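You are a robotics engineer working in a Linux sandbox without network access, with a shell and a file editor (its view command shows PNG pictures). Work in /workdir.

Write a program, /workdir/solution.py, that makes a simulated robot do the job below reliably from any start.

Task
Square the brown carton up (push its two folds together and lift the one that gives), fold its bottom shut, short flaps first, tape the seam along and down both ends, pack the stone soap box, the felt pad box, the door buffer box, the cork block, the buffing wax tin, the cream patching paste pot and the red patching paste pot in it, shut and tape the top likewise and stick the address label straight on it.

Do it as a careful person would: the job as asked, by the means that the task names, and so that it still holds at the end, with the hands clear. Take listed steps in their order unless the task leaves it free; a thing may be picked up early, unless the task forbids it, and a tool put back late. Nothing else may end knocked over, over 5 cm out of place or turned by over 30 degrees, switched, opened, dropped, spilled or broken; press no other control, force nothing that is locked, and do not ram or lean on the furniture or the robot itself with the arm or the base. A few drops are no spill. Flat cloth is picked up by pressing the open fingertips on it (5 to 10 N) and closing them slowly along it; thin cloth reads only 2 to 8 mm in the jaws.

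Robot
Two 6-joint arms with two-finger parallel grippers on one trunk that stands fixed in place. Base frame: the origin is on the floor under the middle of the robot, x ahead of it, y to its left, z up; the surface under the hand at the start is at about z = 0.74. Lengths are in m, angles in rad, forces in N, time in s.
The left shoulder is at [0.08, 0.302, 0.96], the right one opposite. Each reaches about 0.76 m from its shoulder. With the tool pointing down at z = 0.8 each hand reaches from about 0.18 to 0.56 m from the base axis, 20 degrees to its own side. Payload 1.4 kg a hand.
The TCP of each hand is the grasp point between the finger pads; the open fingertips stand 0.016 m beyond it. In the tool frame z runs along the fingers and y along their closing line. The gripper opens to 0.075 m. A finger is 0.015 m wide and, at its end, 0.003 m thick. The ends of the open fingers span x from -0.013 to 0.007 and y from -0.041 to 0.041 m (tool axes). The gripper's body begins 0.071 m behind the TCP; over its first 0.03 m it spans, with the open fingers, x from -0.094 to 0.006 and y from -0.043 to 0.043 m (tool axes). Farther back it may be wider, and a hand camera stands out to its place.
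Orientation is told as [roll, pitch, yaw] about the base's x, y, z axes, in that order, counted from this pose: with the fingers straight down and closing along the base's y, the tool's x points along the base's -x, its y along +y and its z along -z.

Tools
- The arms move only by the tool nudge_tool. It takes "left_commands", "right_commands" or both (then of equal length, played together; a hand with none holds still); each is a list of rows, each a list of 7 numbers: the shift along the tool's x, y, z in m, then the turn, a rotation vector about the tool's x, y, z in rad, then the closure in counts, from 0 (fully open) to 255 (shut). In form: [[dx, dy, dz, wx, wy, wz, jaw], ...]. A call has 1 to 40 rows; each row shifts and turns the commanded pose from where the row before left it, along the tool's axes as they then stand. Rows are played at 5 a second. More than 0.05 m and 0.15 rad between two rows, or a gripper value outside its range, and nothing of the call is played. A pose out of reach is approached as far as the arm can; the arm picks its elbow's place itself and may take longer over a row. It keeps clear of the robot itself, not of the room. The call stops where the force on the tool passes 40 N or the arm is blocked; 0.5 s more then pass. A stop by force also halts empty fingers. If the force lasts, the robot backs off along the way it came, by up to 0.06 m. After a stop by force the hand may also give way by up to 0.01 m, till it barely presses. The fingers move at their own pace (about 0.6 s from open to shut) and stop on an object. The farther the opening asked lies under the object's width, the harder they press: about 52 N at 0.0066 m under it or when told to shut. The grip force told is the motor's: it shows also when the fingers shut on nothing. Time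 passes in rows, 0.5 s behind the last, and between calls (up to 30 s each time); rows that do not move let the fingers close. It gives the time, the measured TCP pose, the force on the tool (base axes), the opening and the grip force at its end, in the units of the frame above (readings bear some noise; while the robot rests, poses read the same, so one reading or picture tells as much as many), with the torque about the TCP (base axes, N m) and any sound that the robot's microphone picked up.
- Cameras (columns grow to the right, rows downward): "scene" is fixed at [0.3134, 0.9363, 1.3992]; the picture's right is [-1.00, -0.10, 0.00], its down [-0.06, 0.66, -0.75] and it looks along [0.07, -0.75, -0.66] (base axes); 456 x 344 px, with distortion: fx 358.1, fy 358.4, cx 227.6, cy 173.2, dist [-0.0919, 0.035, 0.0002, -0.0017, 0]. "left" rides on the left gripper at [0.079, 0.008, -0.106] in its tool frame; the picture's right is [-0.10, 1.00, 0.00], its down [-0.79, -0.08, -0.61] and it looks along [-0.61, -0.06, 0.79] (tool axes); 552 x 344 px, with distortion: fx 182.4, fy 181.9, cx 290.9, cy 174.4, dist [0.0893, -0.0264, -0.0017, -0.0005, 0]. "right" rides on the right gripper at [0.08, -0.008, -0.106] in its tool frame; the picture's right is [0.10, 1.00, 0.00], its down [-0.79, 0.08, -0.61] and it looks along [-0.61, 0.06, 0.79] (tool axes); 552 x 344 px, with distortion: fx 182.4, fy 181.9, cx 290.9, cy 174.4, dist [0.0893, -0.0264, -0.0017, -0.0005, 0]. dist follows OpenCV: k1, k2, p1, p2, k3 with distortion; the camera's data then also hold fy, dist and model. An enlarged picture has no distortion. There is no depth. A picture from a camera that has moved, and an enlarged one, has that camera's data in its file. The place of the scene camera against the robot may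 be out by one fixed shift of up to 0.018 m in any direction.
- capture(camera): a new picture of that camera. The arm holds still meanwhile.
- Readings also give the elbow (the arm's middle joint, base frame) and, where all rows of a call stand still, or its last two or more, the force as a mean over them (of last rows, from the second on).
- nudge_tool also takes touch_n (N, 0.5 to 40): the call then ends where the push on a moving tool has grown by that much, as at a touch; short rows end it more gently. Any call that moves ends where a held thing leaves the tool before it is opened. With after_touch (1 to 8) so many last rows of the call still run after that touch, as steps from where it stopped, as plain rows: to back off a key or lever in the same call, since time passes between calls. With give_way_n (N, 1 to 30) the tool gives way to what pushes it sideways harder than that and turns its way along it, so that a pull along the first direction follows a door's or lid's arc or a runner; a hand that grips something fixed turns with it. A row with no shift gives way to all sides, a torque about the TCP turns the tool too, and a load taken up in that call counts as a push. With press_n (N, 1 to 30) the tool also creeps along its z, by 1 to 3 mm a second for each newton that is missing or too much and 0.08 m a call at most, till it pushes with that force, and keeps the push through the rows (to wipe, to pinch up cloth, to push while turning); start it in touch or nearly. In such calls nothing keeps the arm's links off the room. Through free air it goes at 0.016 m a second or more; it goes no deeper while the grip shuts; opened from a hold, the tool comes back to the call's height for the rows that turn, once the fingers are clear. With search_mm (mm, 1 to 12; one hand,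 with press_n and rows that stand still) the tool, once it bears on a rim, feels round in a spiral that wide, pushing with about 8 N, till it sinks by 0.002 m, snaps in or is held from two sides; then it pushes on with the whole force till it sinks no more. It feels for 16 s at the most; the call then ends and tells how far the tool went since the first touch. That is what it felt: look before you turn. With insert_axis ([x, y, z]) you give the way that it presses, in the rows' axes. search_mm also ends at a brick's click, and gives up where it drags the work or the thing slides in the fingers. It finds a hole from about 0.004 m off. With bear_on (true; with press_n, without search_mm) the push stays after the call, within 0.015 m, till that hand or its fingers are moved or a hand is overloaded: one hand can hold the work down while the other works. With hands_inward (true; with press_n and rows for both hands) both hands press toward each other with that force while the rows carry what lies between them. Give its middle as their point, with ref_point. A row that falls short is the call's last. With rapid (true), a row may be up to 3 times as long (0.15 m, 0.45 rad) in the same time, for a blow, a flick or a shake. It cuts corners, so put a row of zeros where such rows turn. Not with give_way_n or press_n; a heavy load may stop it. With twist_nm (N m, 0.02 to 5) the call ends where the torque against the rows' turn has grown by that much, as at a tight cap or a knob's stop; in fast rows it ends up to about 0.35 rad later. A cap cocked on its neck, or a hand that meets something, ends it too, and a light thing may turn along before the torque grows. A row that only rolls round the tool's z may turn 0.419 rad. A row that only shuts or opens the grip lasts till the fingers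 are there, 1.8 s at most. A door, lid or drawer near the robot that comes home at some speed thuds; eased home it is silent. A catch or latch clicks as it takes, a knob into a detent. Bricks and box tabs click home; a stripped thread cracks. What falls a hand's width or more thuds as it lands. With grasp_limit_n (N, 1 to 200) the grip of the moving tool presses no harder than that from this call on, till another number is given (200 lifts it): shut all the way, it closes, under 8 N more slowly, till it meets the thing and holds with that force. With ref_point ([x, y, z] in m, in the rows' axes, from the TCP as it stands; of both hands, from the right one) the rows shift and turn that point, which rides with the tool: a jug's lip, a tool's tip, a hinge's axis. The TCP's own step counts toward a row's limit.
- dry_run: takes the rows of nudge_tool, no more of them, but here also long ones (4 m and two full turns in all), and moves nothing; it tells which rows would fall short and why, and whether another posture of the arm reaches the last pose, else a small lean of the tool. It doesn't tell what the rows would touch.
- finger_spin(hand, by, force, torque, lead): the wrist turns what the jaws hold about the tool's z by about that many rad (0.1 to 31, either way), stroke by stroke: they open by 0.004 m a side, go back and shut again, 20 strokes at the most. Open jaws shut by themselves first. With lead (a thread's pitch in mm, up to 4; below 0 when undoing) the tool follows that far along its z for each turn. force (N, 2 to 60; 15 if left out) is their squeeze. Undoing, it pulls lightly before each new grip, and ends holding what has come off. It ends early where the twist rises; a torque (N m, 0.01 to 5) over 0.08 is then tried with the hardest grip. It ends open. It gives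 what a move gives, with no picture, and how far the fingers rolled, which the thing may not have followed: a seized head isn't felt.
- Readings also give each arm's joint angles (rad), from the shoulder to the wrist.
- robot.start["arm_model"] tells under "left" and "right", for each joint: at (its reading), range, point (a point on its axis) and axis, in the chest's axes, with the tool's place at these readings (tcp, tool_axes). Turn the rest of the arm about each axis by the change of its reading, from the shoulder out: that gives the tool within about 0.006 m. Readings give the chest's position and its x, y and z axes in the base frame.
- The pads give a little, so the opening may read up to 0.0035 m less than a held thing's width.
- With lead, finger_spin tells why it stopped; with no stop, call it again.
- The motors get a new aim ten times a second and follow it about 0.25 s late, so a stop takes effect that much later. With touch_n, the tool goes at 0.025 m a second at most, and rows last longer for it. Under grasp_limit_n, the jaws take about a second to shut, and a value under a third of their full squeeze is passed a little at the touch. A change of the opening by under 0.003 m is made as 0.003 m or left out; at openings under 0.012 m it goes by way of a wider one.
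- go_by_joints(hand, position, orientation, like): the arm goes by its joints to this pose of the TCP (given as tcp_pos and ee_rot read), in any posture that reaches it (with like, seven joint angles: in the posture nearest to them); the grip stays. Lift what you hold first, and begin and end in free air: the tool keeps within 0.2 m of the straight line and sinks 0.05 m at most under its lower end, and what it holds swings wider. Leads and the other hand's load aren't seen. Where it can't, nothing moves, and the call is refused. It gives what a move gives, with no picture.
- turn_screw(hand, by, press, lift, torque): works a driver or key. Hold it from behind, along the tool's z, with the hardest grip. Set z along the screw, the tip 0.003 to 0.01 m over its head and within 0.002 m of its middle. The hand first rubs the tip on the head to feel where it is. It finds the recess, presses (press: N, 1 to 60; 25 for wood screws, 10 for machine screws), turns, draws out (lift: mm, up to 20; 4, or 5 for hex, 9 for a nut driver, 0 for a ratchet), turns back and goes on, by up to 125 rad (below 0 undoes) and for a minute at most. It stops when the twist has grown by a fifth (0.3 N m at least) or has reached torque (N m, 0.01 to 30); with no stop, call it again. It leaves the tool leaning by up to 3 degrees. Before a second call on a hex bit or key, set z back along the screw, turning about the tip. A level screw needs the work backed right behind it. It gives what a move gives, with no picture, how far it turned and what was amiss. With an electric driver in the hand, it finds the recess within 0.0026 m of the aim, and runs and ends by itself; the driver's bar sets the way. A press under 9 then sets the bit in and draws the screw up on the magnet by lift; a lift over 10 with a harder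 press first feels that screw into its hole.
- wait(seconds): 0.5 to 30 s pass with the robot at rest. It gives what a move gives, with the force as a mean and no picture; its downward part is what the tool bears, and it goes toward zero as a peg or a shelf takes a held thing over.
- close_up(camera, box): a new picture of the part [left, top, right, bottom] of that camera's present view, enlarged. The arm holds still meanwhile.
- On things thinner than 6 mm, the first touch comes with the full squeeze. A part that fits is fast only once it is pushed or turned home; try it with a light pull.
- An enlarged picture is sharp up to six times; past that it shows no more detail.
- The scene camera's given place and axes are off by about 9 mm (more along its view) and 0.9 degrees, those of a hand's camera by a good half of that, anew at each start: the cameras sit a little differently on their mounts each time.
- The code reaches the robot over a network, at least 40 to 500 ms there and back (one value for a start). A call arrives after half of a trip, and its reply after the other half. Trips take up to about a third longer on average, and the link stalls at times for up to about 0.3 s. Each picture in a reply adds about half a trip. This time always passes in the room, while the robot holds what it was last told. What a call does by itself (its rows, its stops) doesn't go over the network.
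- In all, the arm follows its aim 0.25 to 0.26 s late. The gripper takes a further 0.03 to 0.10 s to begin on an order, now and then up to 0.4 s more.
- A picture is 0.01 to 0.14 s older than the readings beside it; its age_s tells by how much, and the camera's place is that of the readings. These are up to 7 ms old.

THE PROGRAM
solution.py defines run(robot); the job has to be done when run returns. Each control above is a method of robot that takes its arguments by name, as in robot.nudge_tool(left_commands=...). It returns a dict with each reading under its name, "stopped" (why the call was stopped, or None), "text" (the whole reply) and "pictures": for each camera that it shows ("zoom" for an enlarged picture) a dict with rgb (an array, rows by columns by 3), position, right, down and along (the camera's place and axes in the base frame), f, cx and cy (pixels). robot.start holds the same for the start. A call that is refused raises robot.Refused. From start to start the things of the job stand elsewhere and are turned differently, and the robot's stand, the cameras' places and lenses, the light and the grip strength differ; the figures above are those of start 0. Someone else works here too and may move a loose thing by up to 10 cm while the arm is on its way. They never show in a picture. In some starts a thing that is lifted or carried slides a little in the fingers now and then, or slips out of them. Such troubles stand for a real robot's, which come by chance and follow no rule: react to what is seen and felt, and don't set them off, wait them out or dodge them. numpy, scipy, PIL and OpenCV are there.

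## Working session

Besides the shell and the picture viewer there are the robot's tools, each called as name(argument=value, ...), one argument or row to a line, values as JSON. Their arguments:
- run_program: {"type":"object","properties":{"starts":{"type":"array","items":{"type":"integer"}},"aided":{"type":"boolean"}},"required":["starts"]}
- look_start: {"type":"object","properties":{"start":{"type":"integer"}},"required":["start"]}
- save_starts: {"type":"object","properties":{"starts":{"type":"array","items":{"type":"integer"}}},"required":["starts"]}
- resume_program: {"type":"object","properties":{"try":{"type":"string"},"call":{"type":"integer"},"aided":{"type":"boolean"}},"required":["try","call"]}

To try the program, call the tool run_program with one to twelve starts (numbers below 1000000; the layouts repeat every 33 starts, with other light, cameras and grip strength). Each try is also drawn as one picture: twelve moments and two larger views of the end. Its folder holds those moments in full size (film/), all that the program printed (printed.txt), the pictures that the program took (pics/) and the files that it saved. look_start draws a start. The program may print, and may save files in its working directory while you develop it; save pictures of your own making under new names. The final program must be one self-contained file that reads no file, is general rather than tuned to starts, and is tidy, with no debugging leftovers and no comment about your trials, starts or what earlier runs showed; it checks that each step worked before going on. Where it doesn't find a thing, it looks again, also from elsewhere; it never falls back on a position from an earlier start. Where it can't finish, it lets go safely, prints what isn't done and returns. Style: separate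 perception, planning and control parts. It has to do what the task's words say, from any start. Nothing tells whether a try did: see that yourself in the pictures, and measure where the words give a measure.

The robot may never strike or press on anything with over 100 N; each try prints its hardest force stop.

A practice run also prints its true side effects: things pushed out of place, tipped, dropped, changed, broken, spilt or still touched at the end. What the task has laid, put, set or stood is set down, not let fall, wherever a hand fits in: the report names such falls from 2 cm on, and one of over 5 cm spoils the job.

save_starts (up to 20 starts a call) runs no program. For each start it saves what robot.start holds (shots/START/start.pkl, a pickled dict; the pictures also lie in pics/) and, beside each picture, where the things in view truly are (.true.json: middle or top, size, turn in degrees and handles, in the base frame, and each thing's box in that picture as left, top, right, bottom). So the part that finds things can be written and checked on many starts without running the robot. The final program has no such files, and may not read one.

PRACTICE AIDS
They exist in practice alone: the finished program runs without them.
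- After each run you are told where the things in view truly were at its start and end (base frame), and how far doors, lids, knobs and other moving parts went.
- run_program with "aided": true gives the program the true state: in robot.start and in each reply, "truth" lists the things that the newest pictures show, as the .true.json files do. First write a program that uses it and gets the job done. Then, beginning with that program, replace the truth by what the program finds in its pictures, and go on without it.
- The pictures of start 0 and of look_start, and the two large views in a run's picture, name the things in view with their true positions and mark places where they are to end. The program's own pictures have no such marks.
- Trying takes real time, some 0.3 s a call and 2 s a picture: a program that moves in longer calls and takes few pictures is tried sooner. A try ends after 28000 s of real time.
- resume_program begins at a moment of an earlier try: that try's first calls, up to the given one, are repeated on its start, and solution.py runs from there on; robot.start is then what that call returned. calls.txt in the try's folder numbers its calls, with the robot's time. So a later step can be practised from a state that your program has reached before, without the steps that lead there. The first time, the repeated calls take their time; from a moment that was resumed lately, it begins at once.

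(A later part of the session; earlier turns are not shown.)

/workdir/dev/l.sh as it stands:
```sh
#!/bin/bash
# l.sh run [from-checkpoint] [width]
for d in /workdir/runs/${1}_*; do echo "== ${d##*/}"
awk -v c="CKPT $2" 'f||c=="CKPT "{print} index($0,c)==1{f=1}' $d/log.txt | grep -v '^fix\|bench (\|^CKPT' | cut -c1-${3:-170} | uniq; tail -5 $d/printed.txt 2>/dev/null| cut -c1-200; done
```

run_program(
  starts=[59,60,62,65],
  aided=true,
)

```text
start 59: the program ran to its end; ended at 241 s after 159 calls; force stops 0; side effects: none; picture: runs/091_start59/film.png
truly, at the start (base frame, m): brown carton middle [0.482, 0.172, 0.742], turned -79.0 degrees; stone soap box middle [0.424, 0.471, 0.754], turned -107.0 degrees; brown carton inside top [0.438, 0.164, 0.818], turned -79.0 degrees; felt pad box middle [0.643, 0.578, 0.756], turned 151.0 degrees; door buffer box middle [0.765, 0.362, 0.752], turned -149.0 degrees; cork block middle [0.695, 0.274, 0.753], turned -109.0 degrees; buffing wax tin middle [0.423, 0.36, 0.755], turned -133.0 degrees; patching paste pot middle [0.543, 0.387, 0.76], turned 120.0 degrees; patching paste pot middle [0.687, 0.196, 0.76], turned 70.0 degrees; address label middle [0.669, -0.354, 0.815], turned -74.0 degrees; brown carton back bottom flap middle [0.422, 0.008, 0.751], turned to 0.0 degrees (shut 90.0, open 0.0); brown carton front bottom flap middle [0.395, 0.156, 0.742], turned to 0.0 degrees (shut 90.0, open 0.0); brown carton left bottom flap middle [0.392, 0.191, 0.748], turned to 0.0 degrees (shut 90.0, open 0.0); brown carton back wall middle [0.51, 0.025, 0.751], turned to 178.0 degrees (shut 90.0, open 0.0); brown carton left wall middle [0.476, 0.207, 0.748], turned to 2.0 degrees (shut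 90.0, open 0.0); brown carton left top flap middle [0.559, 0.222, 0.748], turned to 0.0 degrees (shut 90.0, open 0.0)
truly, at the end (base frame, m): brown carton middle [0.482, 0.172, 0.742], turned -79.0 degrees; stone soap box middle [0.424, 0.471, 0.754], turned -107.0 degrees; brown carton inside top [0.438, 0.164, 0.818], turned -79.0 degrees; felt pad box middle [0.643, 0.578, 0.756], turned 151.0 degrees; door buffer box middle [0.765, 0.362, 0.752], turned -149.0 degrees; cork block middle [0.695, 0.274, 0.753], turned -109.0 degrees; buffing wax tin middle [0.423, 0.36, 0.755], turned -133.0 degrees; patching paste pot middle [0.543, 0.387, 0.76], turned 120.0 degrees; patching paste pot middle [0.706, 0.193, 0.76], turned 85.0 degrees; address label middle [0.669, -0.354, 0.815], turned -74.0 degrees; brown carton left wall middle [0.476, 0.207, 0.748], turned to 2.0 degrees (shut 90.0, open 0.0); brown carton left top flap middle [0.559, 0.222, 0.748], turned to 0.0 degrees (shut 90.0, open 0.0); brown carton front top flap middle [0.569, 0.189, 0.742], turned to 0.0 degrees (shut 90.0, open 0.0); brown carton left bottom flap middle [0.392, 0.191, 0.748], turned to 0.0 degrees (shut 90.0, open 0.0); brown carton front bottom flap middle [0.395, 0.156, 0.742], turned to 0.0 degrees (shut 90.0, open 0.0); brown carton back wall middle [0.51, 0.025, 0.751], turned to 178.0 degrees (shut 90.0, open 0.0)
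truly, parts that move: brown carton back bottom flap turns from 90 (shut) to 0 (open) degrees: 0 at the start, 0 to 0 on the way, 0 at the end; brown carton front bottom flap turns from 90 (shut) to 0 (open) degrees: 0 at the start, 0 to 0 on the way, 0 at the end; brown carton left bottom flap turns from 90 (shut) to 0 (open) degrees: 0 at the start, 0 to 0 on the way, 0 at the end; brown carton back wall turns from 90 (shut) to 0 (open) degrees: 178 at the start, 178 to 178 on the way, 178 at the end; brown carton left wall turns from 90 (shut) to 0 (open) degrees: 2 at the start, 2 to 2 on the way, 2 at the end; brown carton left top flap turns from 90 (shut) to 0 (open) degrees: 0 at the start, 0 to 0 on the way, 0 at the end; brown carton front top flap turns from 90 (shut) to 0 (open) degrees: 0 at the start, 0 to 0 on the way, 0 at the end; brown carton right bottom flap turns from 90 (shut) to 0 (open) degrees: -0 at the start, -0 to -0 on the way, -0 at the end

start 60: the program ran to its end; ended at 517 s after 256 calls; force stops 0; side effects: cp soap is still touched; picture: runs/091_start60/film.png
truly, at the start (base frame, m): brown carton middle [0.291, 0.113, 0.742], turned -83.0 degrees; stone soap box middle [0.261, 0.385, 0.754], turned 4.0 degrees; brown carton inside top [0.247, 0.107, 0.818], turned -83.0 degrees; felt pad box middle [0.371, 0.475, 0.756], turned -180.0 degrees; door buffer box middle [0.573, 0.276, 0.752], turned -149.0 degrees; cork block middle [0.47, 0.251, 0.753], turned 97.0 degrees; buffing wax tin middle [0.277, 0.286, 0.755], turned 90.0 degrees; patching paste pot middle [0.429, 0.345, 0.76], turned 127.0 degrees; patching paste pot middle [0.54, 0.44, 0.76], turned -111.0 degrees; address label middle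 [0.5, -0.427, 0.815], turned -83.0 degrees; brown carton back wall middle [0.31, -0.036, 0.751], turned to 178.0 degrees (shut 90.0, open 0.0); brown carton back bottom flap middle [0.222, -0.047, 0.751], turned to 0.0 degrees (shut 90.0, open 0.0); brown carton front bottom flap middle [0.203, 0.102, 0.742], turned to 0.0 degrees (shut 90.0, open 0.0); brown carton left wall middle [0.287, 0.147, 0.748], turned to 2.0 degrees (shut 90.0, open 0.0); brown carton right wall middle [0.314, -0.071, 0.744], turned to 2.0 degrees (shut 90.0, open 0.0); brown carton left bottom flap middle [0.203, 0.137, 0.748], turned to 0.0 degrees (shut 90.0, open 0.0)
truly, at the end (base frame, m): brown carton middle [0.487, 0.03, 0.792], turned -74.0 degrees; stone soap box middle [0.223, 0.366, 0.902], turned 14.0 degrees; felt pad box middle [0.371, 0.475, 0.756], turned -180.0 degrees; door buffer box middle [0.573, 0.276, 0.752], turned -149.0 degrees; buffing wax tin middle [0.277, 0.286, 0.755], turned 90.0 degrees; patching paste pot middle [0.429, 0.345, 0.76], turned 127.0 degrees; patching paste pot middle [0.54, 0.44, 0.76], turned -111.0 degrees; address label middle [0.5, -0.427, 0.815], turned -83.0 degrees; brown carton left top flap middle [0.374, 0.141, 0.863], turned to -50.9 degrees (shut 90.0, open 0.0); red tape gun middle [0.309, -0.454, 0.769], turned 68.0 degrees; brown carton right top flap middle [0.454, -0.13, 0.863], turned to -50.5 degrees (shut 90.0, open 0.0); label feeder middle [0.526, -0.424, 0.777], turned -83.0 degrees; brown carton left wall middle [0.383, 0.113, 0.792], turned to 87.4 degrees (shut 90.0, open 0.0); brown carton right wall middle [0.444, -0.102, 0.792], turned to 87.4 degrees (shut 90.0, open 0.0); brown carton back top flap middle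 [0.341, -0.018, 0.881], turned to 0.8 degrees (shut 90.0, open 0.0); brown carton back wall middle [0.341, -0.018, 0.792], turned to 92.6 degrees (shut 90.0, open 0.0)
truly, parts that move: brown carton back wall turns from 90 (shut) to 0 (open) degrees: 178 at the start, 45 to 178 on the way, 92.6 at the end; brown carton back bottom flap turns from 90 (shut) to 0 (open) degrees: 0 at the start, 0 to 90.4 on the way, 90.4 at the end; brown carton front bottom flap turns from 90 (shut) to 0 (open) degrees: 0 at the start, 0 to 90.4 on the way, 90.3 at the end; brown carton left wall turns from 90 (shut) to 0 (open) degrees: 2 at the start, 2 to 135 on the way, 87.4 at the end; brown carton right wall turns from 90 (shut) to 0 (open) degrees: 2 at the start, 2 to 135 on the way, 87.4 at the end; brown carton left bottom flap turns from 90 (shut) to 0 (open) degrees: 0 at the start, 0 to 153.2 on the way, 90.2 at the end; brown carton left top flap turns from 90 (shut) to 0 (open) degrees: 0 at the start, -88.1 to 0 on the way, -50.9 at the end; brown carton front top flap turns from 90 (shut) to 0 (open) degrees: 0 at the start, 0 to 1.4 on the way, 0.3 at the end

start 62: the program ran to its end; ended at 706 s after 347 calls; force stops 0; side effects: none; picture: runs/091_start62/film.png
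truly, at the start (base frame, m): stone soap box middle [0.406, 0.541, 0.754], turned -98.0 degrees; brown carton inside top [0.437, 0.229, 0.818], turned -76.0 degrees; felt pad box middle [0.479, 0.542, 0.756], turned 102.0 degrees; door buffer box middle [0.641, 0.327, 0.752], turned -178.0 degrees; cork block middle [0.628, 0.492, 0.753], turned 6.0 degrees; buffing wax tin middle [0.354, 0.397, 0.755], turned 94.0 degrees; patching paste pot middle [0.274, 0.32, 0.76], turned -70.0 degrees; patching paste pot middle [0.461, 0.433, 0.76], turned 145.0 degrees; address label middle [0.461, -0.348, 0.815], turned -99.0 degrees; brown carton back bottom flap middle [0.431, 0.073, 0.751], turned to 0.0 degrees (shut 90.0, open 0.0); brown carton front bottom flap middle [0.394, 0.219, 0.742], turned to 0.0 degrees (shut 90.0, open 0.0); brown carton left bottom flap middle [0.39, 0.254, 0.748], turned to 0.0 degrees (shut 90.0, open 0.0); brown carton back wall middle [0.517, 0.095, 0.751], turned to 178.0 degrees (shut 90.0, open 0.0); red tape gun middle [0.454, -0.169, 0.769], turned 7.0 degrees; brown carton left wall middle [0.472, 0.274, 0.748], turned to 2.0 degrees (shut 90.0, open 0.0); brown carton back top flap middle [0.603, 0.116, 0.751], turned to 0.0 degrees (shut 90.0, open 0.0)
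truly, at the end (base frame, m): brown carton middle [0.494, 0.067, 0.792], turned -65.0 degrees; stone soap box middle [0.419, -0.033, 0.761], turned 109.0 degrees; brown carton inside top [0.424, 0.034, 0.748], turned -65.0 degrees; felt pad box middle [0.383, 0.029, 0.762], turned -68.0 degrees; door buffer box middle [0.414, 0.113, 0.76], turned 113.0 degrees; cork block middle [0.487, 0.001, 0.76], turned -142.0 degrees; buffing wax tin middle [0.453, 0.053, 0.759], turned 10.0 degrees; patching paste pot middle [0.274, 0.32, 0.76], turned -70.0 degrees; patching paste pot middle [0.448, 0.054, 0.794], turned 62.0 degrees; address label middle [0.461, -0.348, 0.815], turned -99.0 degrees; brown carton left top flap middle [0.365, 0.159, 0.863], turned to -50.5 degrees (shut 90.0, open 0.0); brown carton back top flap middle [0.358, -0.004, 0.881], turned to 1.0 degrees (shut 90.0, open 0.0); brown carton right top flap middle [0.486, -0.096, 0.864], turned to -49.7 degrees (shut 90.0, open 0.0); brown carton front top flap middle [0.494, 0.067, 0.881], turned to -0.8 degrees (shut 90.0, open 0.0); brown carton back wall middle [0.357, -0.004, 0.792], turned to 92.6 degrees (shut 90.0, open 0.0); brown carton left bottom flap middle [0.396, 0.099, 0.746], turned to 89.8 degrees (shut 90.0, open 0.0)
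truly, parts that move: brown carton back bottom flap turns from 90 (shut) to 0 (open) degrees: 0 at the start, 0 to 90.4 on the way, 90 at the end; brown carton front bottom flap turns from 90 (shut) to 0 (open) degrees: 0 at the start, 0 to 90.4 on the way, 90.2 at the end; brown carton left bottom flap turns from 90 (shut) to 0 (open) degrees: 0 at the start, 0 to 153.4 on the way, 89.8 at the end; brown carton back wall turns from 90 (shut) to 0 (open) degrees: 178 at the start, 45 to 178 on the way, 92.6 at the end; brown carton left wall turns from 90 (shut) to 0 (open) degrees: 2 at the start, 2 to 135 on the way, 87.4 at the end; brown carton back top flap turns from 90 (shut) to 0 (open) degrees: 0 at the start, 0 to 1 on the way, 1 at the end; brown carton left top flap turns from 90 (shut) to 0 (open) degrees: 0 at the start, -87.6 to 0 on the way, -50.5 at the end; brown carton front top flap turns from 90 (shut) to 0 (open) degrees: 0 at the start, -0.8 to 2 on the way, -0.8 at the end

start 65: the program ran to its end; ended at 1109 s after 475 calls; force stops 0; side effects: none; picture: runs/091_start65/film.png
truly, at the start (base frame, m): brown carton middle [0.396, 0.081, 0.742], turned -110.0 degrees; stone soap box middle [0.32, 0.477, 0.754], turned 38.0 degrees; brown carton inside top [0.354, 0.096, 0.818], turned -110.0 degrees; felt pad box middle [0.533, 0.27, 0.756], turned 67.0 degrees; door buffer box middle [0.46, 0.515, 0.752], turned 64.0 degrees; cork block middle [0.658, 0.309, 0.753], turned -55.0 degrees; buffing wax tin middle [0.294, 0.293, 0.755], turned -113.0 degrees; patching paste pot middle [0.383, 0.318, 0.76], turned 152.0 degrees; patching paste pot middle [0.612, 0.094, 0.76], turned 44.0 degrees; address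 label middle [0.447, -0.459, 0.815], turned -67.0 degrees; brown carton back bottom flap middle [0.261, -0.03, 0.751], turned to 0.0 degrees (shut 90.0, open 0.0); brown carton back wall middle [0.345, -0.06, 0.751], turned to 178.0 degrees (shut 90.0, open 0.0); brown carton front bottom flap middle [0.312, 0.111, 0.742], turned to 0.0 degrees (shut 90.0, open 0.0); brown carton back top flap middle [0.429, -0.09, 0.751], turned to 0.0 degrees (shut 90.0, open 0.0); brown carton left bottom flap middle [0.328, 0.143, 0.748], turned to 0.0 degrees (shut 90.0, open 0.0); brown carton left wall middle [0.408, 0.114, 0.748], turned to 2.0 degrees (shut 90.0, open 0.0)
truly, at the end (base frame, m): brown carton middle [0.517, 0.079, 0.792], turned -83.0 degrees; brown carton inside top [0.44, 0.07, 0.748], turned -83.0 degrees; patching paste pot middle [0.47, 0.073, 0.793], turned -16.0 degrees; address label middle [0.413, 0.065, 0.845], turned 5.0 degrees; brown carton left top flap middle [0.434, 0.14, 0.838], turned to 91.4 degrees (shut 90.0, open 0.0); brown carton back top flap middle [0.403, 0.059, 0.843], turned to 90.0 degrees (shut 90.0, open 0.0); brown carton left wall middle [0.427, 0.178, 0.792], turned to 87.4 degrees (shut 90.0, open 0.0); brown carton back wall middle [0.365, 0.054, 0.792], turned to 92.6 degrees (shut 90.0, open 0.0); brown carton front top flap middle [0.479, 0.074, 0.843], turned to 90.2 degrees (shut 90.0, open 0.0); red tape gun middle [0.406, -0.272, 0.769], turned 7.0 degrees; brown carton right top flap middle [0.448, -0.007, 0.839], turned to 89.9 degrees (shut 90.0, open 0.0); brown carton right wall middle [0.454, -0.045, 0.792], turned to 87.4 degrees (shut 90.0, open 0.0); brown carton front bottom flap middle [0.479, 0.074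, 0.742], turned to 90.0 degrees (shut 90.0, open 0.0); label feeder middle [0.471, -0.448, 0.777], turned -67.0 degrees
truly, parts that move: brown carton back bottom flap turns from 90 (shut) to 0 (open) degrees: 0 at the start, 0 to 90.4 on the way, 90 at the end; brown carton back wall turns from 90 (shut) to 0 (open) degrees: 178 at the start, 45 to 178 on the way, 92.6 at the end; brown carton front bottom flap turns from 90 (shut) to 0 (open) degrees: 0 at the start, 0 to 90.4 on the way, 90 at the end; brown carton back top flap turns from 90 (shut) to 0 (open) degrees: 0 at the start, 0 to 90.4 on the way, 90 at the end; brown carton left bottom flap turns from 90 (shut) to 0 (open) degrees: 0 at the start, 0 to 153.8 on the way, 89.7 at the end; brown carton left wall turns from 90 (shut) to 0 (open) degrees: 2 at the start, 2 to 135 on the way, 87.4 at the end; brown carton right top flap turns from 90 (shut) to 0 (open) degrees: -0 at the start, -86.9 to 146.2 on the way, 89.9 at the end; brown carton left top flap turns from 90 (shut) to 0 (open) degrees: 0 at the start, -88.7 to 150.8 on the way, 91.4 at the end
```

```bash
cd /workdir; dev/l.sh 091 02 | grep -v "still\|lift gun"
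```

```text
== 091_start59
== 091_start60
#132 t=246 see<roll bottom  (415,-4,12.9) s2 0.73/e0.59/v0.86 0.25/e0.21/v0.88 err(-2,3,0.5) W=93.6 |[344, -23, 866] y-77 t90
#149 t=293 see<fold bottom  (417,-5,12.4) l90 r94 0.80/e0.57/v0.91 err(-1,0,0.9) lbf=93 rbf=94 |[343, -24, 866] y-77 t90
#158 t=314 see<slide_to bottom  (439,-33,55.9) l90 r94 0.60/e0.51/v0.89 0.32/e0.26/v0.83 err(4,0,0.4) lbf=93 rbf=94 |[393, -95, 866] y-34 t90
#173 t=339 see<fold bottom  (439,-37,55.9) l90 r94 f52 n50 0.66/e0.57/v0.90 err(6,1,0.4) bbf=52 fbf=52 lbf=93 rbf=94 |[392, -96, 866] y-34 t90
    #197 heard snap
#206 t=425 see<tape bottom  (437,-35,55.7) l90 r94 f90 n90 0.68/e0.59/v0.97 0.52/e0.46/v0.91 err(4,2,0.6) lbf=93 rbf=94 |[393, -95, 866] y-34 t90
#209 cover [0.0, 1.0, 1.0, 1.0]
  !! margin clamp 1813 left -0.02 [ 47.   6. 137.   9.  91. 119.]
  !! margin clamp 1814 left -0.02 [ 47.   6. 137.   9.  91. 119.]
  !! margin clamp 1815 left -0.02 [ 46.   7. 136.   9.  91. 119.]
  !! margin clamp 1824 left -0.01 [ 46.   8. 133.  11.  91. 119.]
#219 t=452 see<roll top lying (447,37,19.9)  0.72/e0.58/v0.96 0.34/e0.15/v0.97 err(4,5,0.4) lbf=92 |[450, 42, 895] y-70 t180
#228 t=472 see<roll top  (414,22,19.2)  0.66/e0.59/v0.98 0.30/e0.26/v0.97 err(7,3,0.1) |[487, 55, 792] y-71 t90
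#243 t=500 see<fold top  (415,24,19.0) l-51 r-51 0.73/e0.57/v0.98 err(4,1,0.3) ltf=-51 rtf=-50 |[488, 54, 792] y-71 t90
  STOP #251 lift_good:1871 stopped in row 4 (left hand): the held thing left the tool; the commanded pose is now the measured one
#251 t=511     L[234,402,763] e[0,0,0] F[-1,0,3] w52 ltf=-51 rtf=-50 |[488,54,792] y-71 t90
#251 SEARCH stone soap box
    #253 NOTE left hand out of reach, approached as far as the arm can: row 6 (row 6: the arm would meet the robot's body; short by 0.024 m and 0.105 rad)
  STOP #253 search:2069 out of reach: row 6 (row 6: the arm would meet the robot's body; short by 0.024 m and 0.105 rad)
#253 t=515     L[177,366,915] e[0,0,0] F[-2,1,-4] w51 ltf=-51 rtf=-50 |[488,54,792] y-71 t90
    #254 NOTE left hand out of reach, approached as far as the arm can: row 1 (row 1: the arm would meet the robot's body; short by 0.031 m and 0.122 rad)
  STOP #254 search:2069 out of reach: row 1 (row 1: the arm would meet the robot's body; short by 0.031 m and 0.122 rad)
#254 t=516     L[176,367,915] e[0,0,0] F[-2,1,-4] w51 ltf=-51 rtf=-50 |[488,54,792] y-71 t90
    #255 NOTE left hand out of reach, approached as far as the arm can: row 1 (row 1: the arm would meet the robot's body; short by 0.031 m and 0.122 rad)
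  STOP #255 search:2069 out of reach: row 1 (row 1: the arm would meet the robot's body; short by 0.031 m and 0.122 rad)
#255 t=516     L[176,367,915] e[0,0,0] F[-1,1,-4] w51 ltf=-51 rtf=-50 |[488,54,792] y-71 t90
FAILED 7 pack Stopped("out of reach: row 1 (row 1: the arm would meet the robot's body; short by 0.031 m and 0.122 rad)") 
== 091_start62
#110 t=199 see<roll bottom  (417,-6,14.4) s2 0.68/e0.59/v0.85 0.22/e0.18/v0.87 err(0,4,-0.3) |[346, -24, 866] y-76 t90
#128 t=248 see<fold bottom  (420,-6,14.1) l92 r92 0.74/e0.59/v0.90 err(-1,1,0.0) lbf=93 rbf=92 |[347, -26, 866] y-76 t90
#137 t=269 see<slide_to bottom  (431,-26,51.0) l92 r92 0.64/e0.57/v0.90 0.31/e0.25/v0.84 err(-4,-2,0.1) lbf=93 rbf=92 |[384, -90, 866] y-39 t90
#146 t=289 see<slide_to bottom  (431,-26,48.7) l92 r92 0.61/e0.56/v0.91 0.61/e0.56/v0.91 err(-3,-2,0.4) lbf=93 rbf=92 |[381, -88, 866] y-41 t90
#161 t=315 see<fold bottom  (430,-32,51.0) l92 r92 f52 n50 0.68/e0.61/v0.92 err(-2,-0,1.1) bbf=52 fbf=52 lbf=93 rbf=92 |[384, -94, 866] y-38 t90
    #186 heard snap
#193 t=402 see<tape bottom  (431,-30,50.8) l92 r92 f90 n90 0.65/e0.60/v0.98 0.49/e0.48/v0.92 err(-2,0,1.3) lbf=93 rbf=92 |[385, -92, 866] y-38 t90
#196 cover [1.0, 1.0, 1.0, 1.0]
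#206 t=429 see<roll top lying (441,40,19.8)  0.65/e0.54/v0.95 0.36/e0.22/v0.95 err(-0,5,1.3) lbf=92 |[446, 42, 895] y-69 t180
#215 t=450 see<roll top  (406,26,18.5)  0.67/e0.60/v0.97 0.29/e0.26/v0.92 err(2,4,0.6) |[482, 54, 792] y-71 t90
#224 t=467 see<slide_to top  (425,28,24.2)  0.61/e0.59/v0.97 0.61/e0.59/v0.97 err(3,3,0.9) |[496, 64, 792] y-65 t90
#238 t=495 see<fold top  (424,35,25.0) l-51 r-51 0.69/e0.58/v0.98 err(1,1,0.1) ltf=-51 rtf=-50 |[494, 68, 792] y-65 t90
#244 lift stone soa True w48 turn0 p28 r0 a0 s-10
#253 t=527 see<pack top  (424,34,25.0) l-51 r-51 0.68/e0.58/v0.98 err(1,2,0.1) ltf=-51 rtf=-50 |[495, 68, 792] y-65 t90
#259 lift felt pad  True w43 turn180 p5 r0 a0 s12
#267 t=559 see<pack top  (425,34,24.8) l-51 r-51 0.69/e0.58/v0.98 err(1,1,0.3) ltf=-51 rtf=-50 |[495, 68, 792] y-65 t90
#275 lift door buff True w39 turn0 p24 r0 a0 s0
#286 lift door buff True w39 turn0 p-9 r0 a0 s14
#295 t=610 see<pack top  (425,34,25.1) l-51 r-51 0.67/e0.57/v0.97 err(1,1,0.0) ltf=-50 rtf=-50 |[495, 68, 792] y-65 t90
#303 lift cork bloc True w45 turn180 p36 r-8 a-15 s-10
#312 t=644 see<pack top  (424,36,25.0) l-51 r-51 0.67/e0.57/v0.97 err(2,1,0.1) ltf=-50 rtf=-50 |[494, 70, 792] y-65 t90
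#321 lift buffing w True w53 turn18 p3 r0 a0 s0
#330 t=675 see<pack top  (423,36,24.9) l-51 r-51 0.70/e0.58/v0.97 err(1,2,0.2) ltf=-50 rtf=-50 |[494, 70, 792] y-65 t90
#337 lift red patch True w45 turn18 p10 r0 a0 s0
#346 t=705 see<pack top  (423,36,24.9) l-51 r-51 0.66/e0.57/v0.97 err(2,2,0.2) ltf=-50 rtf=-50 |[494, 70, 792] y-65 t90
FAILED 7 pack Trouble('some goods are out of reach: cream patching paste pot') 
== 091_start65
#119 t=250 see<roll bottom  (415,-4,14.4) s2 0.69/e0.56/v0.86 0.24/e0.21/v0.89 err(-1,4,-0.1) |[345, -23, 866] y-76 t90
#136 t=303 see<fold bottom  (417,-4,14.0) l90 r90 0.75/e0.56/v0.91 err(-1,2,0.3) lbf=94 rbf=92 |[345, -23, 866] y-76 t90
#145 t=325 see<slide_to bottom  (438,-30,52.8) l90 r90 0.60/e0.52/v0.93 0.31/e0.25/v0.86 err(4,0,-0.5) lbf=94 rbf=92 |[388, -88, 866] y-38 t90
#160 t=355 see<fold bottom  (441,-38,55.1) l90 r90 f52 n50 0.65/e0.56/v0.92 err(7,2,0.2) bbf=52 fbf=52 lbf=93 rbf=92 |[393, -95, 866] y-35 t90
    #184 heard snap
#193 t=449 see<tape bottom  (435,-30,54.1) l90 r90 f90 n90 0.69/e0.56/v0.98 0.49/e0.43/v0.94 err(-2,1,1.2) lbf=93 rbf=92 |[394, -94, 866] y-35 t90
#196 cover [1.0, 1.0, 1.0, 0.86]
#206 t=479 see<roll top lying (446,39,22.0)  0.72/e0.57/v0.99 0.43/e0.26/v0.96 err(4,5,0.4) lbf=92 |[448, 45, 895] y-68 t180
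#215 t=500 see<roll top  (429,28,25.7)  0.65/e0.60/v0.99 0.30/e0.29/v0.99 err(5,2,-0.4) |[497, 66, 792] y-65 t90
#230 t=532 see<fold top  (427,30,25.1) l-53 r-51 0.73/e0.59/v0.98 err(4,1,0.2) ltf=-51 rtf=-50 |[495, 67, 792] y-65 t90
#234 SEARCH stone soap box
#237  found (382,531,37.5)
#245 lift stone soa True w48 turn0 p28 r0 a0 s-10
#253 t=578 see<pack top  (426,32,25.4) l-53 r-51 0.71/e0.57/v0.98 err(2,1,-0.0) ltf=-51 rtf=-50 |[495, 67, 792] y-65 t90
#259 lift felt pad  True w44 turn0 p5 r0 a0 s12
#268 t=610 see<pack top  (426,33,25.0) l-53 r-51 0.65/e0.53/v0.99 err(1,2,0.4) ltf=-51 rtf=-50 |[496, 67, 792] y-65 t90
#277 lift door buff True w39 turn180 p-3 r0 a0 s14
#286 t=648 see<pack top  (427,32,25.0) l-53 r-51 0.73/e0.59/v0.98 err(3,1,-0.7) ltf=-51 rtf=-50 |[496, 67, 792] y-66 t90
#292 lift cork bloc True w44 turn0 p30 r0 a0 s-10
#301 t=681 see<pack top  (425,33,25.6) l-53 r-51 0.70/e0.56/v0.98 err(3,2,-0.3) ltf=-51 rtf=-50 |[494, 69, 792] y-65 t90
#308 lift buffing w True w53 turn-1 p3 r0 a0 s0
#317 t=714 see<pack top  (424,36,25.8) l-53 r-51 0.70/e0.59/v0.98 err(2,0,-0.5) ltf=-51 rtf=-50 |[492, 70, 792] y-65 t90
#324 lift cream pat True w45 turn3 p10 r0 a0 s0
#333 t=746 see<pack top  (424,34,26.5) l-53 r-51 0.70/e0.58/v0.98 err(3,0,-1.2) ltf=-51 rtf=-50 |[492, 70, 792] y-65 t90
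#339 lift red patch True w45 turn-20 p10 r0 a0 s0
#348 t=778 see<pack top  (426,36,26.9) l-53 r-51 0.68/e0.56/v0.99 err(2,-2,-1.5) ltf=-51 rtf=-50 |[492, 70, 792] y-65 t90
ston(-67,-39,7 y-1 t0) felt(2,-45,3 y-1 t0) door(75,10,8 y0 t0) cork(-65,35,7 y12 t0) buff(-0,40,4 y68 t0) patc(9,-35,35 y-35 t0) patc(3,29,34 y65 t0)
#367 t=833 see<fold top  (425,34,26.4) l90 r88 0.72/e0.58/v0.99 err(3,-1,-1.1) ltf=92 rtf=89 |[492, 70, 792] y-65 t90
#376 t=856 see<slide_to top  (438,-34,49.9) l90 r88 0.65/e0.57/v0.99 0.28/e0.21/v0.94 err(4,-0,0.4) ltf=92 |[484, 27, 792] y-40 t90
#391 t=885 see<fold top  (442,-40,50.3) l90 r88 f66 n54 0.66/e0.55/v1.00 err(11,1,0.0) btf=52 ftf=52 ltf=92 |[484, 27, 792] y-40 t90
    #404 heard snap, rip
    #412 heard rip, snap, rip
    #414 heard snap
#422 t=975 see<tape top  (435,-36,49.3) l90 r88 f90 n90 0.73/e0.63/v1.00 0.52/e0.44/v1.00 err(3,3,1.0) btf=90 ftf=90 ltf=92 rtf=90 |[484, 27, 792] y-40 t90
#425 cover [1.0, 1.0, 1.0, 1.0]
#434 t=1001 see<slide_to top  (440,73,-3.4) l90 r88 f90 n90 0.75/e0.59/v0.95 0.27/e0.18/v1.00 err(1,3,0.7) btf=90 ftf=90 ltf=92 rtf=90 |[520, 71, 792] y-93 t90
#443 t=1021 see<slide_to top  (439,67,6.6) l90 r88 f90 n90 0.74/e0.59/v0.95 0.74/e0.59/v0.95 err(5,3,0.8) btf=90 ftf=90 ltf=91 rtf=90 |[517, 82, 792] y-83 t90
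#475 t=1108 see<stick_label top  (437,70,7.2) l90 r88 f90 n90 0.72/e0.59/v0.94 err(1,5,0.2) btf=90 ftf=90 ltf=91 |[517, 82, 792] y-83 t90
```

```bash
cd /workdir; ls; wc -l src/*; cat solution.py; dev/l.sh 091 00 | head -150
```

```text
dev
pics
runs
shots
solution.py
src
start0
tmp
    16 src/00_head.py
   205 src/10_geometry.py
   156 src/15_things.py
   272 src/20_control.py
   198 src/30_calibration.py
   420 src/40_eyes.py
   425 src/50_planning.py
   312 src/60_job.py
   325 src/70_flow.py
  2329 total
import sys; sys.path.insert(0,'/workdir/dev')
from dbg import *
def run(robot):
    steps(robot,0,11)
== 091_start59
#52 still gun 1.14/v0.86 (587,-133,9.2) d4,-1
#55 lift gun True w22
#63 still red patch 0.69/v1.00 (663,228,0.0) d4,0
#63 SEARCH red patching paste pot
#66  found (671,230,0.0)
#70 still red patch 0.75/v1.00 (665,231,0.0) d6,0
#75 lift red patch False w75 turn-6 p32 r0 a0 s0
#79 still red patch 0.66/v1.00 (674,225,0.0) d11,0
#79 SEARCH red patching paste pot
#82  found (690,225,0.0)
#86 still red patch 0.69/v1.00 (677,224,0.0) d13,0
#86 SEARCH red patching paste pot
#89  found (687,224,0.0)
#93 still red patch 0.65/v1.00 (683,224,0.0) d4,0
#93 SEARCH red patching paste pot
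#96  found (687,223,0.0)
#99 still red patch 0.66/v1.00 (683,223,0.0) d4,0
#99 SEARCH red patching paste pot
#102  found (686,223,0.0)
#106 still red patch 0.63/v1.00 (686,225,0.0) d2,0
#106 SEARCH red patching paste pot
#109  found (686,223,0.0)
#113 still red patch 0.66/v1.00 (686,226,0.0) d3,0
#113 SEARCH red patching paste pot
#116  found (690,222,0.0)
#120 still red patch 0.70/v1.00 (690,229,0.0) d7,0
#120 SEARCH red patching paste pot
#123  found (686,226,0.0)
#127 still red patch 0.66/v1.00 (672,227,0.0) d14,0
#127 SEARCH red patching paste pot
#130  found (685,227,0.0)
#134 still red patch 0.64/v1.00 (683,231,0.0) d4,0
#134 SEARCH red patching paste pot
#137  found (691,226,0.0)
#141 still red patch 0.62/v1.00 (686,228,0.0) d5,0
#141 SEARCH red patching paste pot
#144  found (685,226,0.0)
#148 still red patch 0.66/v1.00 (686,230,0.0) d4,0
#148 SEARCH red patching paste pot
#151  found (687,226,0.0)
#155 still red patch 0.69/v1.00 (687,228,0.0) d3,0
#155 SEARCH red patching paste pot
#158  found (687,225,0.0)
FAILED 1 make_room Trouble("the goods can't be cleared out of the carton's way") 
== 091_start60
#51 still gun 1.16/v0.79 (452,-237,9.1) d2,-1
#56 lift gun True w22
#64 still cork bloc 1.04/v1.00 (458,275,12.3) d2,0
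#67 lift cork bloc True w44 turn0 p16 r0 a0 s0
#73 still flat 0.96/v0.65 (322,51,4.8) d21,-5
#78 still flat 1.15/v0.73 (403,-7,4.5) d35,4
#83 still flat 1.12/v0.78 (422,-11,0.8) d15,1
#90 push_folds 0 False z-0.4 [ 0 27 12] s309 W=2.0 |[424, 51, 742] y-90 t0
#93 still flat 1.15/v0.74 (421,-28,1.5) d17,1
#99 push_folds 0.002 False z0.3 [-4 26  9] s310 W=2.0 |[423, 37, 742] y-89 t0
#102 still flat 1.15/v0.74 (421,-41,1.5) d13,0
#107 still flat 1.13/v0.78 (430,-26,0.5) d13,1
#114 push_folds -0.002 True z-0.5 [ 2 -4  0] s355 [ 5  9 15] s323 W=52.9 |[433, 53, 742] y-90 t0
#122 t=223 see<square_up bottom lying (432,50,0.1) s2 0.82/e0.65/v0.93 err(-2,3,1.2) |[435, 48, 742] y-89 t0
#132 t=246 see<roll bottom  (415,-4,12.9) s2 0.73/e0.59/v0.86 0.25/e0.21/v0.88 err(-2,3,0.5) W=93.6 |[344, -23, 866] y-77 t90
#149 t=293 see<fold bottom  (417,-5,12.4) l90 r94 0.80/e0.57/v0.91 err(-1,0,0.9) lbf=93 rbf=94 |[343, -24, 866] y-77 t90
#158 t=314 see<slide_to bottom  (439,-33,55.9) l90 r94 0.60/e0.51/v0.89 0.32/e0.26/v0.83 err(4,0,0.4) lbf=93 rbf=94 |[393, -95, 866] y-34 t90
#173 t=339 see<fold bottom  (439,-37,55.9) l90 r94 f52 n50 0.66/e0.57/v0.90 err(6,1,0.4) bbf=52 fbf=52 lbf=93 rbf=94 |[392, -96, 866] y-34 t90
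#176 still gun 0.96/v0.78 (334,-400,70.4) d5,0
#180 lift gun True w22
    #197 heard snap
#206 t=425 see<tape bottom  (437,-35,55.7) l90 r94 f90 n90 0.68/e0.59/v0.97 0.52/e0.46/v0.91 err(4,2,0.6) lbf=93 rbf=94 |[393, -95, 866] y-34 t90
#209 cover [0.0, 1.0, 1.0, 1.0]
  !! margin clamp 1813 left -0.02 [ 47.   6. 137.   9.  91. 119.]
  !! margin clamp 1814 left -0.02 [ 47.   6. 137.   9.  91. 119.]
  !! margin clamp 1815 left -0.02 [ 46.   7. 136.   9.  91. 119.]
  !! margin clamp 1824 left -0.01 [ 46.   8. 133.  11.  91. 119.]
#219 t=452 see<roll top lying (447,37,19.9)  0.72/e0.58/v0.96 0.34/e0.15/v0.97 err(4,5,0.4) lbf=92 |[450, 42, 895] y-70 t180
#228 t=472 see<roll top  (414,22,19.2)  0.66/e0.59/v0.98 0.30/e0.26/v0.97 err(7,3,0.1) |[487, 55, 792] y-71 t90
#243 t=500 see<fold top  (415,24,19.0) l-51 r-51 0.73/e0.57/v0.98 err(4,1,0.3) ltf=-51 rtf=-50 |[488, 54, 792] y-71 t90
#247 still stone soa 1.11/v0.86 (244,396,7.2) d3,0
  STOP #251 lift_good:1871 stopped in row 4 (left hand): the held thing left the tool; the commanded pose is now the measured one
#251 t=511     L[234,402,763] e[0,0,0] F[-1,0,3] w52 ltf=-51 rtf=-50 |[488,54,792] y-71 t90
#251 SEARCH stone soap box
    #253 NOTE left hand out of reach, approached as far as the arm can: row 6 (row 6: the arm would meet the robot's body; short by 0.024 m and 0.105 rad)
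  STOP #253 search:2069 out of reach: row 6 (row 6: the arm would meet the robot's body; short by 0.024 m and 0.105 rad)
#253 t=515     L[177,366,915] e[0,0,0] F[-2,1,-4] w51 ltf=-51 rtf=-50 |[488,54,792] y-71 t90
    #254 NOTE left hand out of reach, approached as far as the arm can: row 1 (row 1: the arm would meet the robot's body; short by 0.031 m and 0.122 rad)
  STOP #254 search:2069 out of reach: row 1 (row 1: the arm would meet the robot's body; short by 0.031 m and 0.122 rad)
#254 t=516     L[176,367,915] e[0,0,0] F[-2,1,-4] w51 ltf=-51 rtf=-50 |[488,54,792] y-71 t90
    #255 NOTE left hand out of reach, approached as far as the arm can: row 1 (row 1: the arm would meet the robot's body; short by 0.031 m and 0.122 rad)
  STOP #255 search:2069 out of reach: row 1 (row 1: the arm would meet the robot's body; short by 0.031 m and 0.122 rad)
#255 t=516     L[176,367,915] e[0,0,0] F[-1,1,-4] w51 ltf=-51 rtf=-50 |[488,54,792] y-71 t90
FAILED 7 pack Stopped("out of reach: row 1 (row 1: the arm would meet the robot's body; short by 0.031 m and 0.122 rad)") 
== 091_start62
#61 still gun 1.04/v0.87 (484,-150,7.0) d3,-1
#66 lift gun True w22
#75 still flat 1.01/v0.74 (493,170,14.6) d5,-0
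#80 still flat 1.10/v0.83 (468,15,3.0) d31,3
#85 still flat 1.09/v0.83 (465,2,0.4) d18,0
#92 push_folds 0 True z-1.5 [ 2  2 -1] s350 [ 6 15 14] s317 W=52.9 |[468, 84, 742] y-89 t0
#100 t=176 see<square_up bottom lying (464,81,1.1) s2 0.73/e0.62/v0.91 err(-5,4,0.0) |[468, 76, 742] y-89 t0
#110 t=199 see<roll bottom  (417,-6,14.4) s2 0.68/e0.59/v0.85 0.22/e0.18/v0.87 err(0,4,-0.3) |[346, -24, 866] y-76 t90
#128 t=248 see<fold bottom  (420,-6,14.1) l92 r92 0.74/e0.59/v0.90 err(-1,1,0.0) lbf=93 rbf=92 |[347, -26, 866] y-76 t90
#137 t=269 see<slide_to bottom  (431,-26,51.0) l92 r92 0.64/e0.57/v0.90 0.31/e0.25/v0.84 err(-4,-2,0.1) lbf=93 rbf=92 |[384, -90, 866] y-39 t90
#146 t=289 see<slide_to bottom  (431,-26,48.7) l92 r92 0.61/e0.56/v0.91 0.61/e0.56/v0.91 err(-3,-2,0.4) lbf=93 rbf=92 |[381, -88, 866] y-41 t90
#161 t=315 see<fold bottom  (430,-32,51.0) l92 r92 f52 n50 0.68/e0.61/v0.92 err(-2,-0,1.1) bbf=52 fbf=52 lbf=93 rbf=92 |[384, -94, 866] y-38 t90
#164 still gun 1.00/v0.78 (370,-481,40.1) d5,0
#169 lift gun True w22
    #186 heard snap
#193 t=402 see<tape bottom  (431,-30,50.8) l92 r92 f90 n90 0.65/e0.60/v0.98 0.49/e0.48/v0.92 err(-2,0,1.3) lbf=93 rbf=92 |[385, -92, 866] y-38 t90
#196 cover [1.0, 1.0, 1.0, 1.0]
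#206 t=429 see<roll top lying (441,40,19.8)  0.65/e0.54/v0.95 0.36/e0.22/v0.95 err(-0,5,1.3) lbf=92 |[446, 42, 895] y-69 t180
#215 t=450 see<roll top  (406,26,18.5)  0.67/e0.60/v0.97 0.29/e0.26/v0.92 err(2,4,0.6) |[482, 54, 792] y-71 t90
#224 t=467 see<slide_to top  (425,28,24.2)  0.61/e0.59/v0.97 0.61/e0.59/v0.97 err(3,3,0.9) |[496, 64, 792] y-65 t90
#238 t=495 see<fold top  (424,35,25.0) l-51 r-51 0.69/e0.58/v0.98 err(1,1,0.1) ltf=-51 rtf=-50 |[494, 68, 792] y-65 t90
#241 still stone soa 1.16/v1.00 (404,547,82.2) d2,1
#244 lift stone soa True w48 turn0 p28 r0 a0 s-10
#253 t=527 see<pack top  (424,34,25.0) l-51 r-51 0.68/e0.58/v0.98 err(1,2,0.1) ltf=-51 rtf=-50 |[495, 68, 792] y-65 t90
#256 still felt pad  0.99/v1.00 (478,546,-78.2) d1,-0
#259 lift felt pad  True w43 turn180 p5 r0 a0 s12
#267 t=559 see<pack top  (425,34,24.8) l-51 r-51 0.69/e0.58/v0.98 err(1,1,0.3) ltf=-51 rtf=-50 |[495, 68, 792] y-65 t90
#271 still door buff 0.90/v1.00 (639,327,1.3) d2,0
#275 lift door buff True w39 turn0 p24 r0 a0 s0
#283 still door buff 1.02/v1.00 (418,362,45.0) d3,1
#286 lift door buff True w39 turn0 p-9 r0 a0 s14
#295 t=610 see<pack top  (425,34,25.1) l-51 r-51 0.67/e0.57/v0.97 err(1,1,0.0) ltf=-50 rtf=-50 |[495, 68, 792] y-65 t90
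#298 still cork bloc 0.94/v1.00 (628,499,-82.5) d3,0
#303 lift cork bloc True w45 turn180 p36 r-8 a-15 s-10
#312 t=644 see<pack top  (424,36,25.0) l-51 r-51 0.67/e0.57/v0.97 err(2,1,0.1) ltf=-50 rtf=-50 |[494, 70, 792] y-65 t90
#316 still buffing w 1.03/v1.00 (353,400,0.0) d0,0
#321 lift buffing w True w53 turn18 p3 r0 a0 s0
#330 t=675 see<pack top  (423,36,24.9) l-51 r-51 0.70/e0.58/v0.97 err(1,2,0.2) ltf=-50 rtf=-50 |[494, 70, 792] y-65 t90
#333 still red patch 1.13/v1.00 (459,437,0.0) d1,0
#337 lift red patch True w45 turn18 p10 r0 a0 s0
#346 t=705 see<pack top  (423,36,24.9) l-51 r-51 0.66/e0.57/v0.97 err(2,2,0.2) ltf=-50 rtf=-50 |[494, 70, 792] y-65 t90
FAILED 7 pack Trouble('some goods are out of reach: cream patching paste pot') 
== 091_start65
#51 still gun 1.17/v0.84 (439,-256,6.9) d2,-0
#56 lift gun True w22
#65 still felt pad  1.07/v1.00 (531,272,66.7) d1,0
#68 lift felt pad  True w44 turn0 p16 r0 a0 s0
#75 still red patch 1.08/v1.00 (606,99,0.0) d5,0
#78 lift red patch True w45 turn-20 p24 r0 a0 s0
#85 still flat 1.09/v0.67 (367,10,-18.1) d2,2
#90 still flat 1.13/v0.80 (436,-9,-2.4) d25,-2
#95 still flat 1.12/v0.82 (442,-9,-1.1) d19,-1
#102 push_folds 0 True z-1.3 [ 4 -5 -2] s354 [ 7  8 14] s321 W=51.9 |[448, 70, 744] y-90 t2
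#110 t=226 see<square_up bottom lying (445,65,0.8)  0.77/e0.60/v0.93 err(-2,3,0.6) |[447, 63, 742] y-89 t0
#119 t=250 see<roll bottom  (415,-4,14.4) s2 0.69/e0.56/v0.86 0.24/e0.21/v0.89 err(-1,4,-0.1) |[345, -23, 866] y-76 t90
#136 t=303 see<fold bottom  (417,-4,14.0) l90 r90 0.75/e0.56/v0.91 err(-1,2,0.3) lbf=94 rbf=92 |[345, -23, 866] y-76 t90
#145 t=325 see<slide_to bottom  (438,-30,52.8) l90 r90 0.60/e0.52/v0.93 0.31/e0.25/v0.86 err(4,0,-0.5) lbf=94 rbf=92 |[388, -88, 866] y-38 t90
#160 t=355 see<fold bottom  (441,-38,55.1) l90 r90 f52 n50 0.65/e0.56/v0.92 err(7,2,0.2) bbf=52 fbf=52 lbf=93 rbf=92 |[393, -95, 866] y-35 t90
#163 still gun 1.05/v0.82 (303,-377,60.4) d3,0
```

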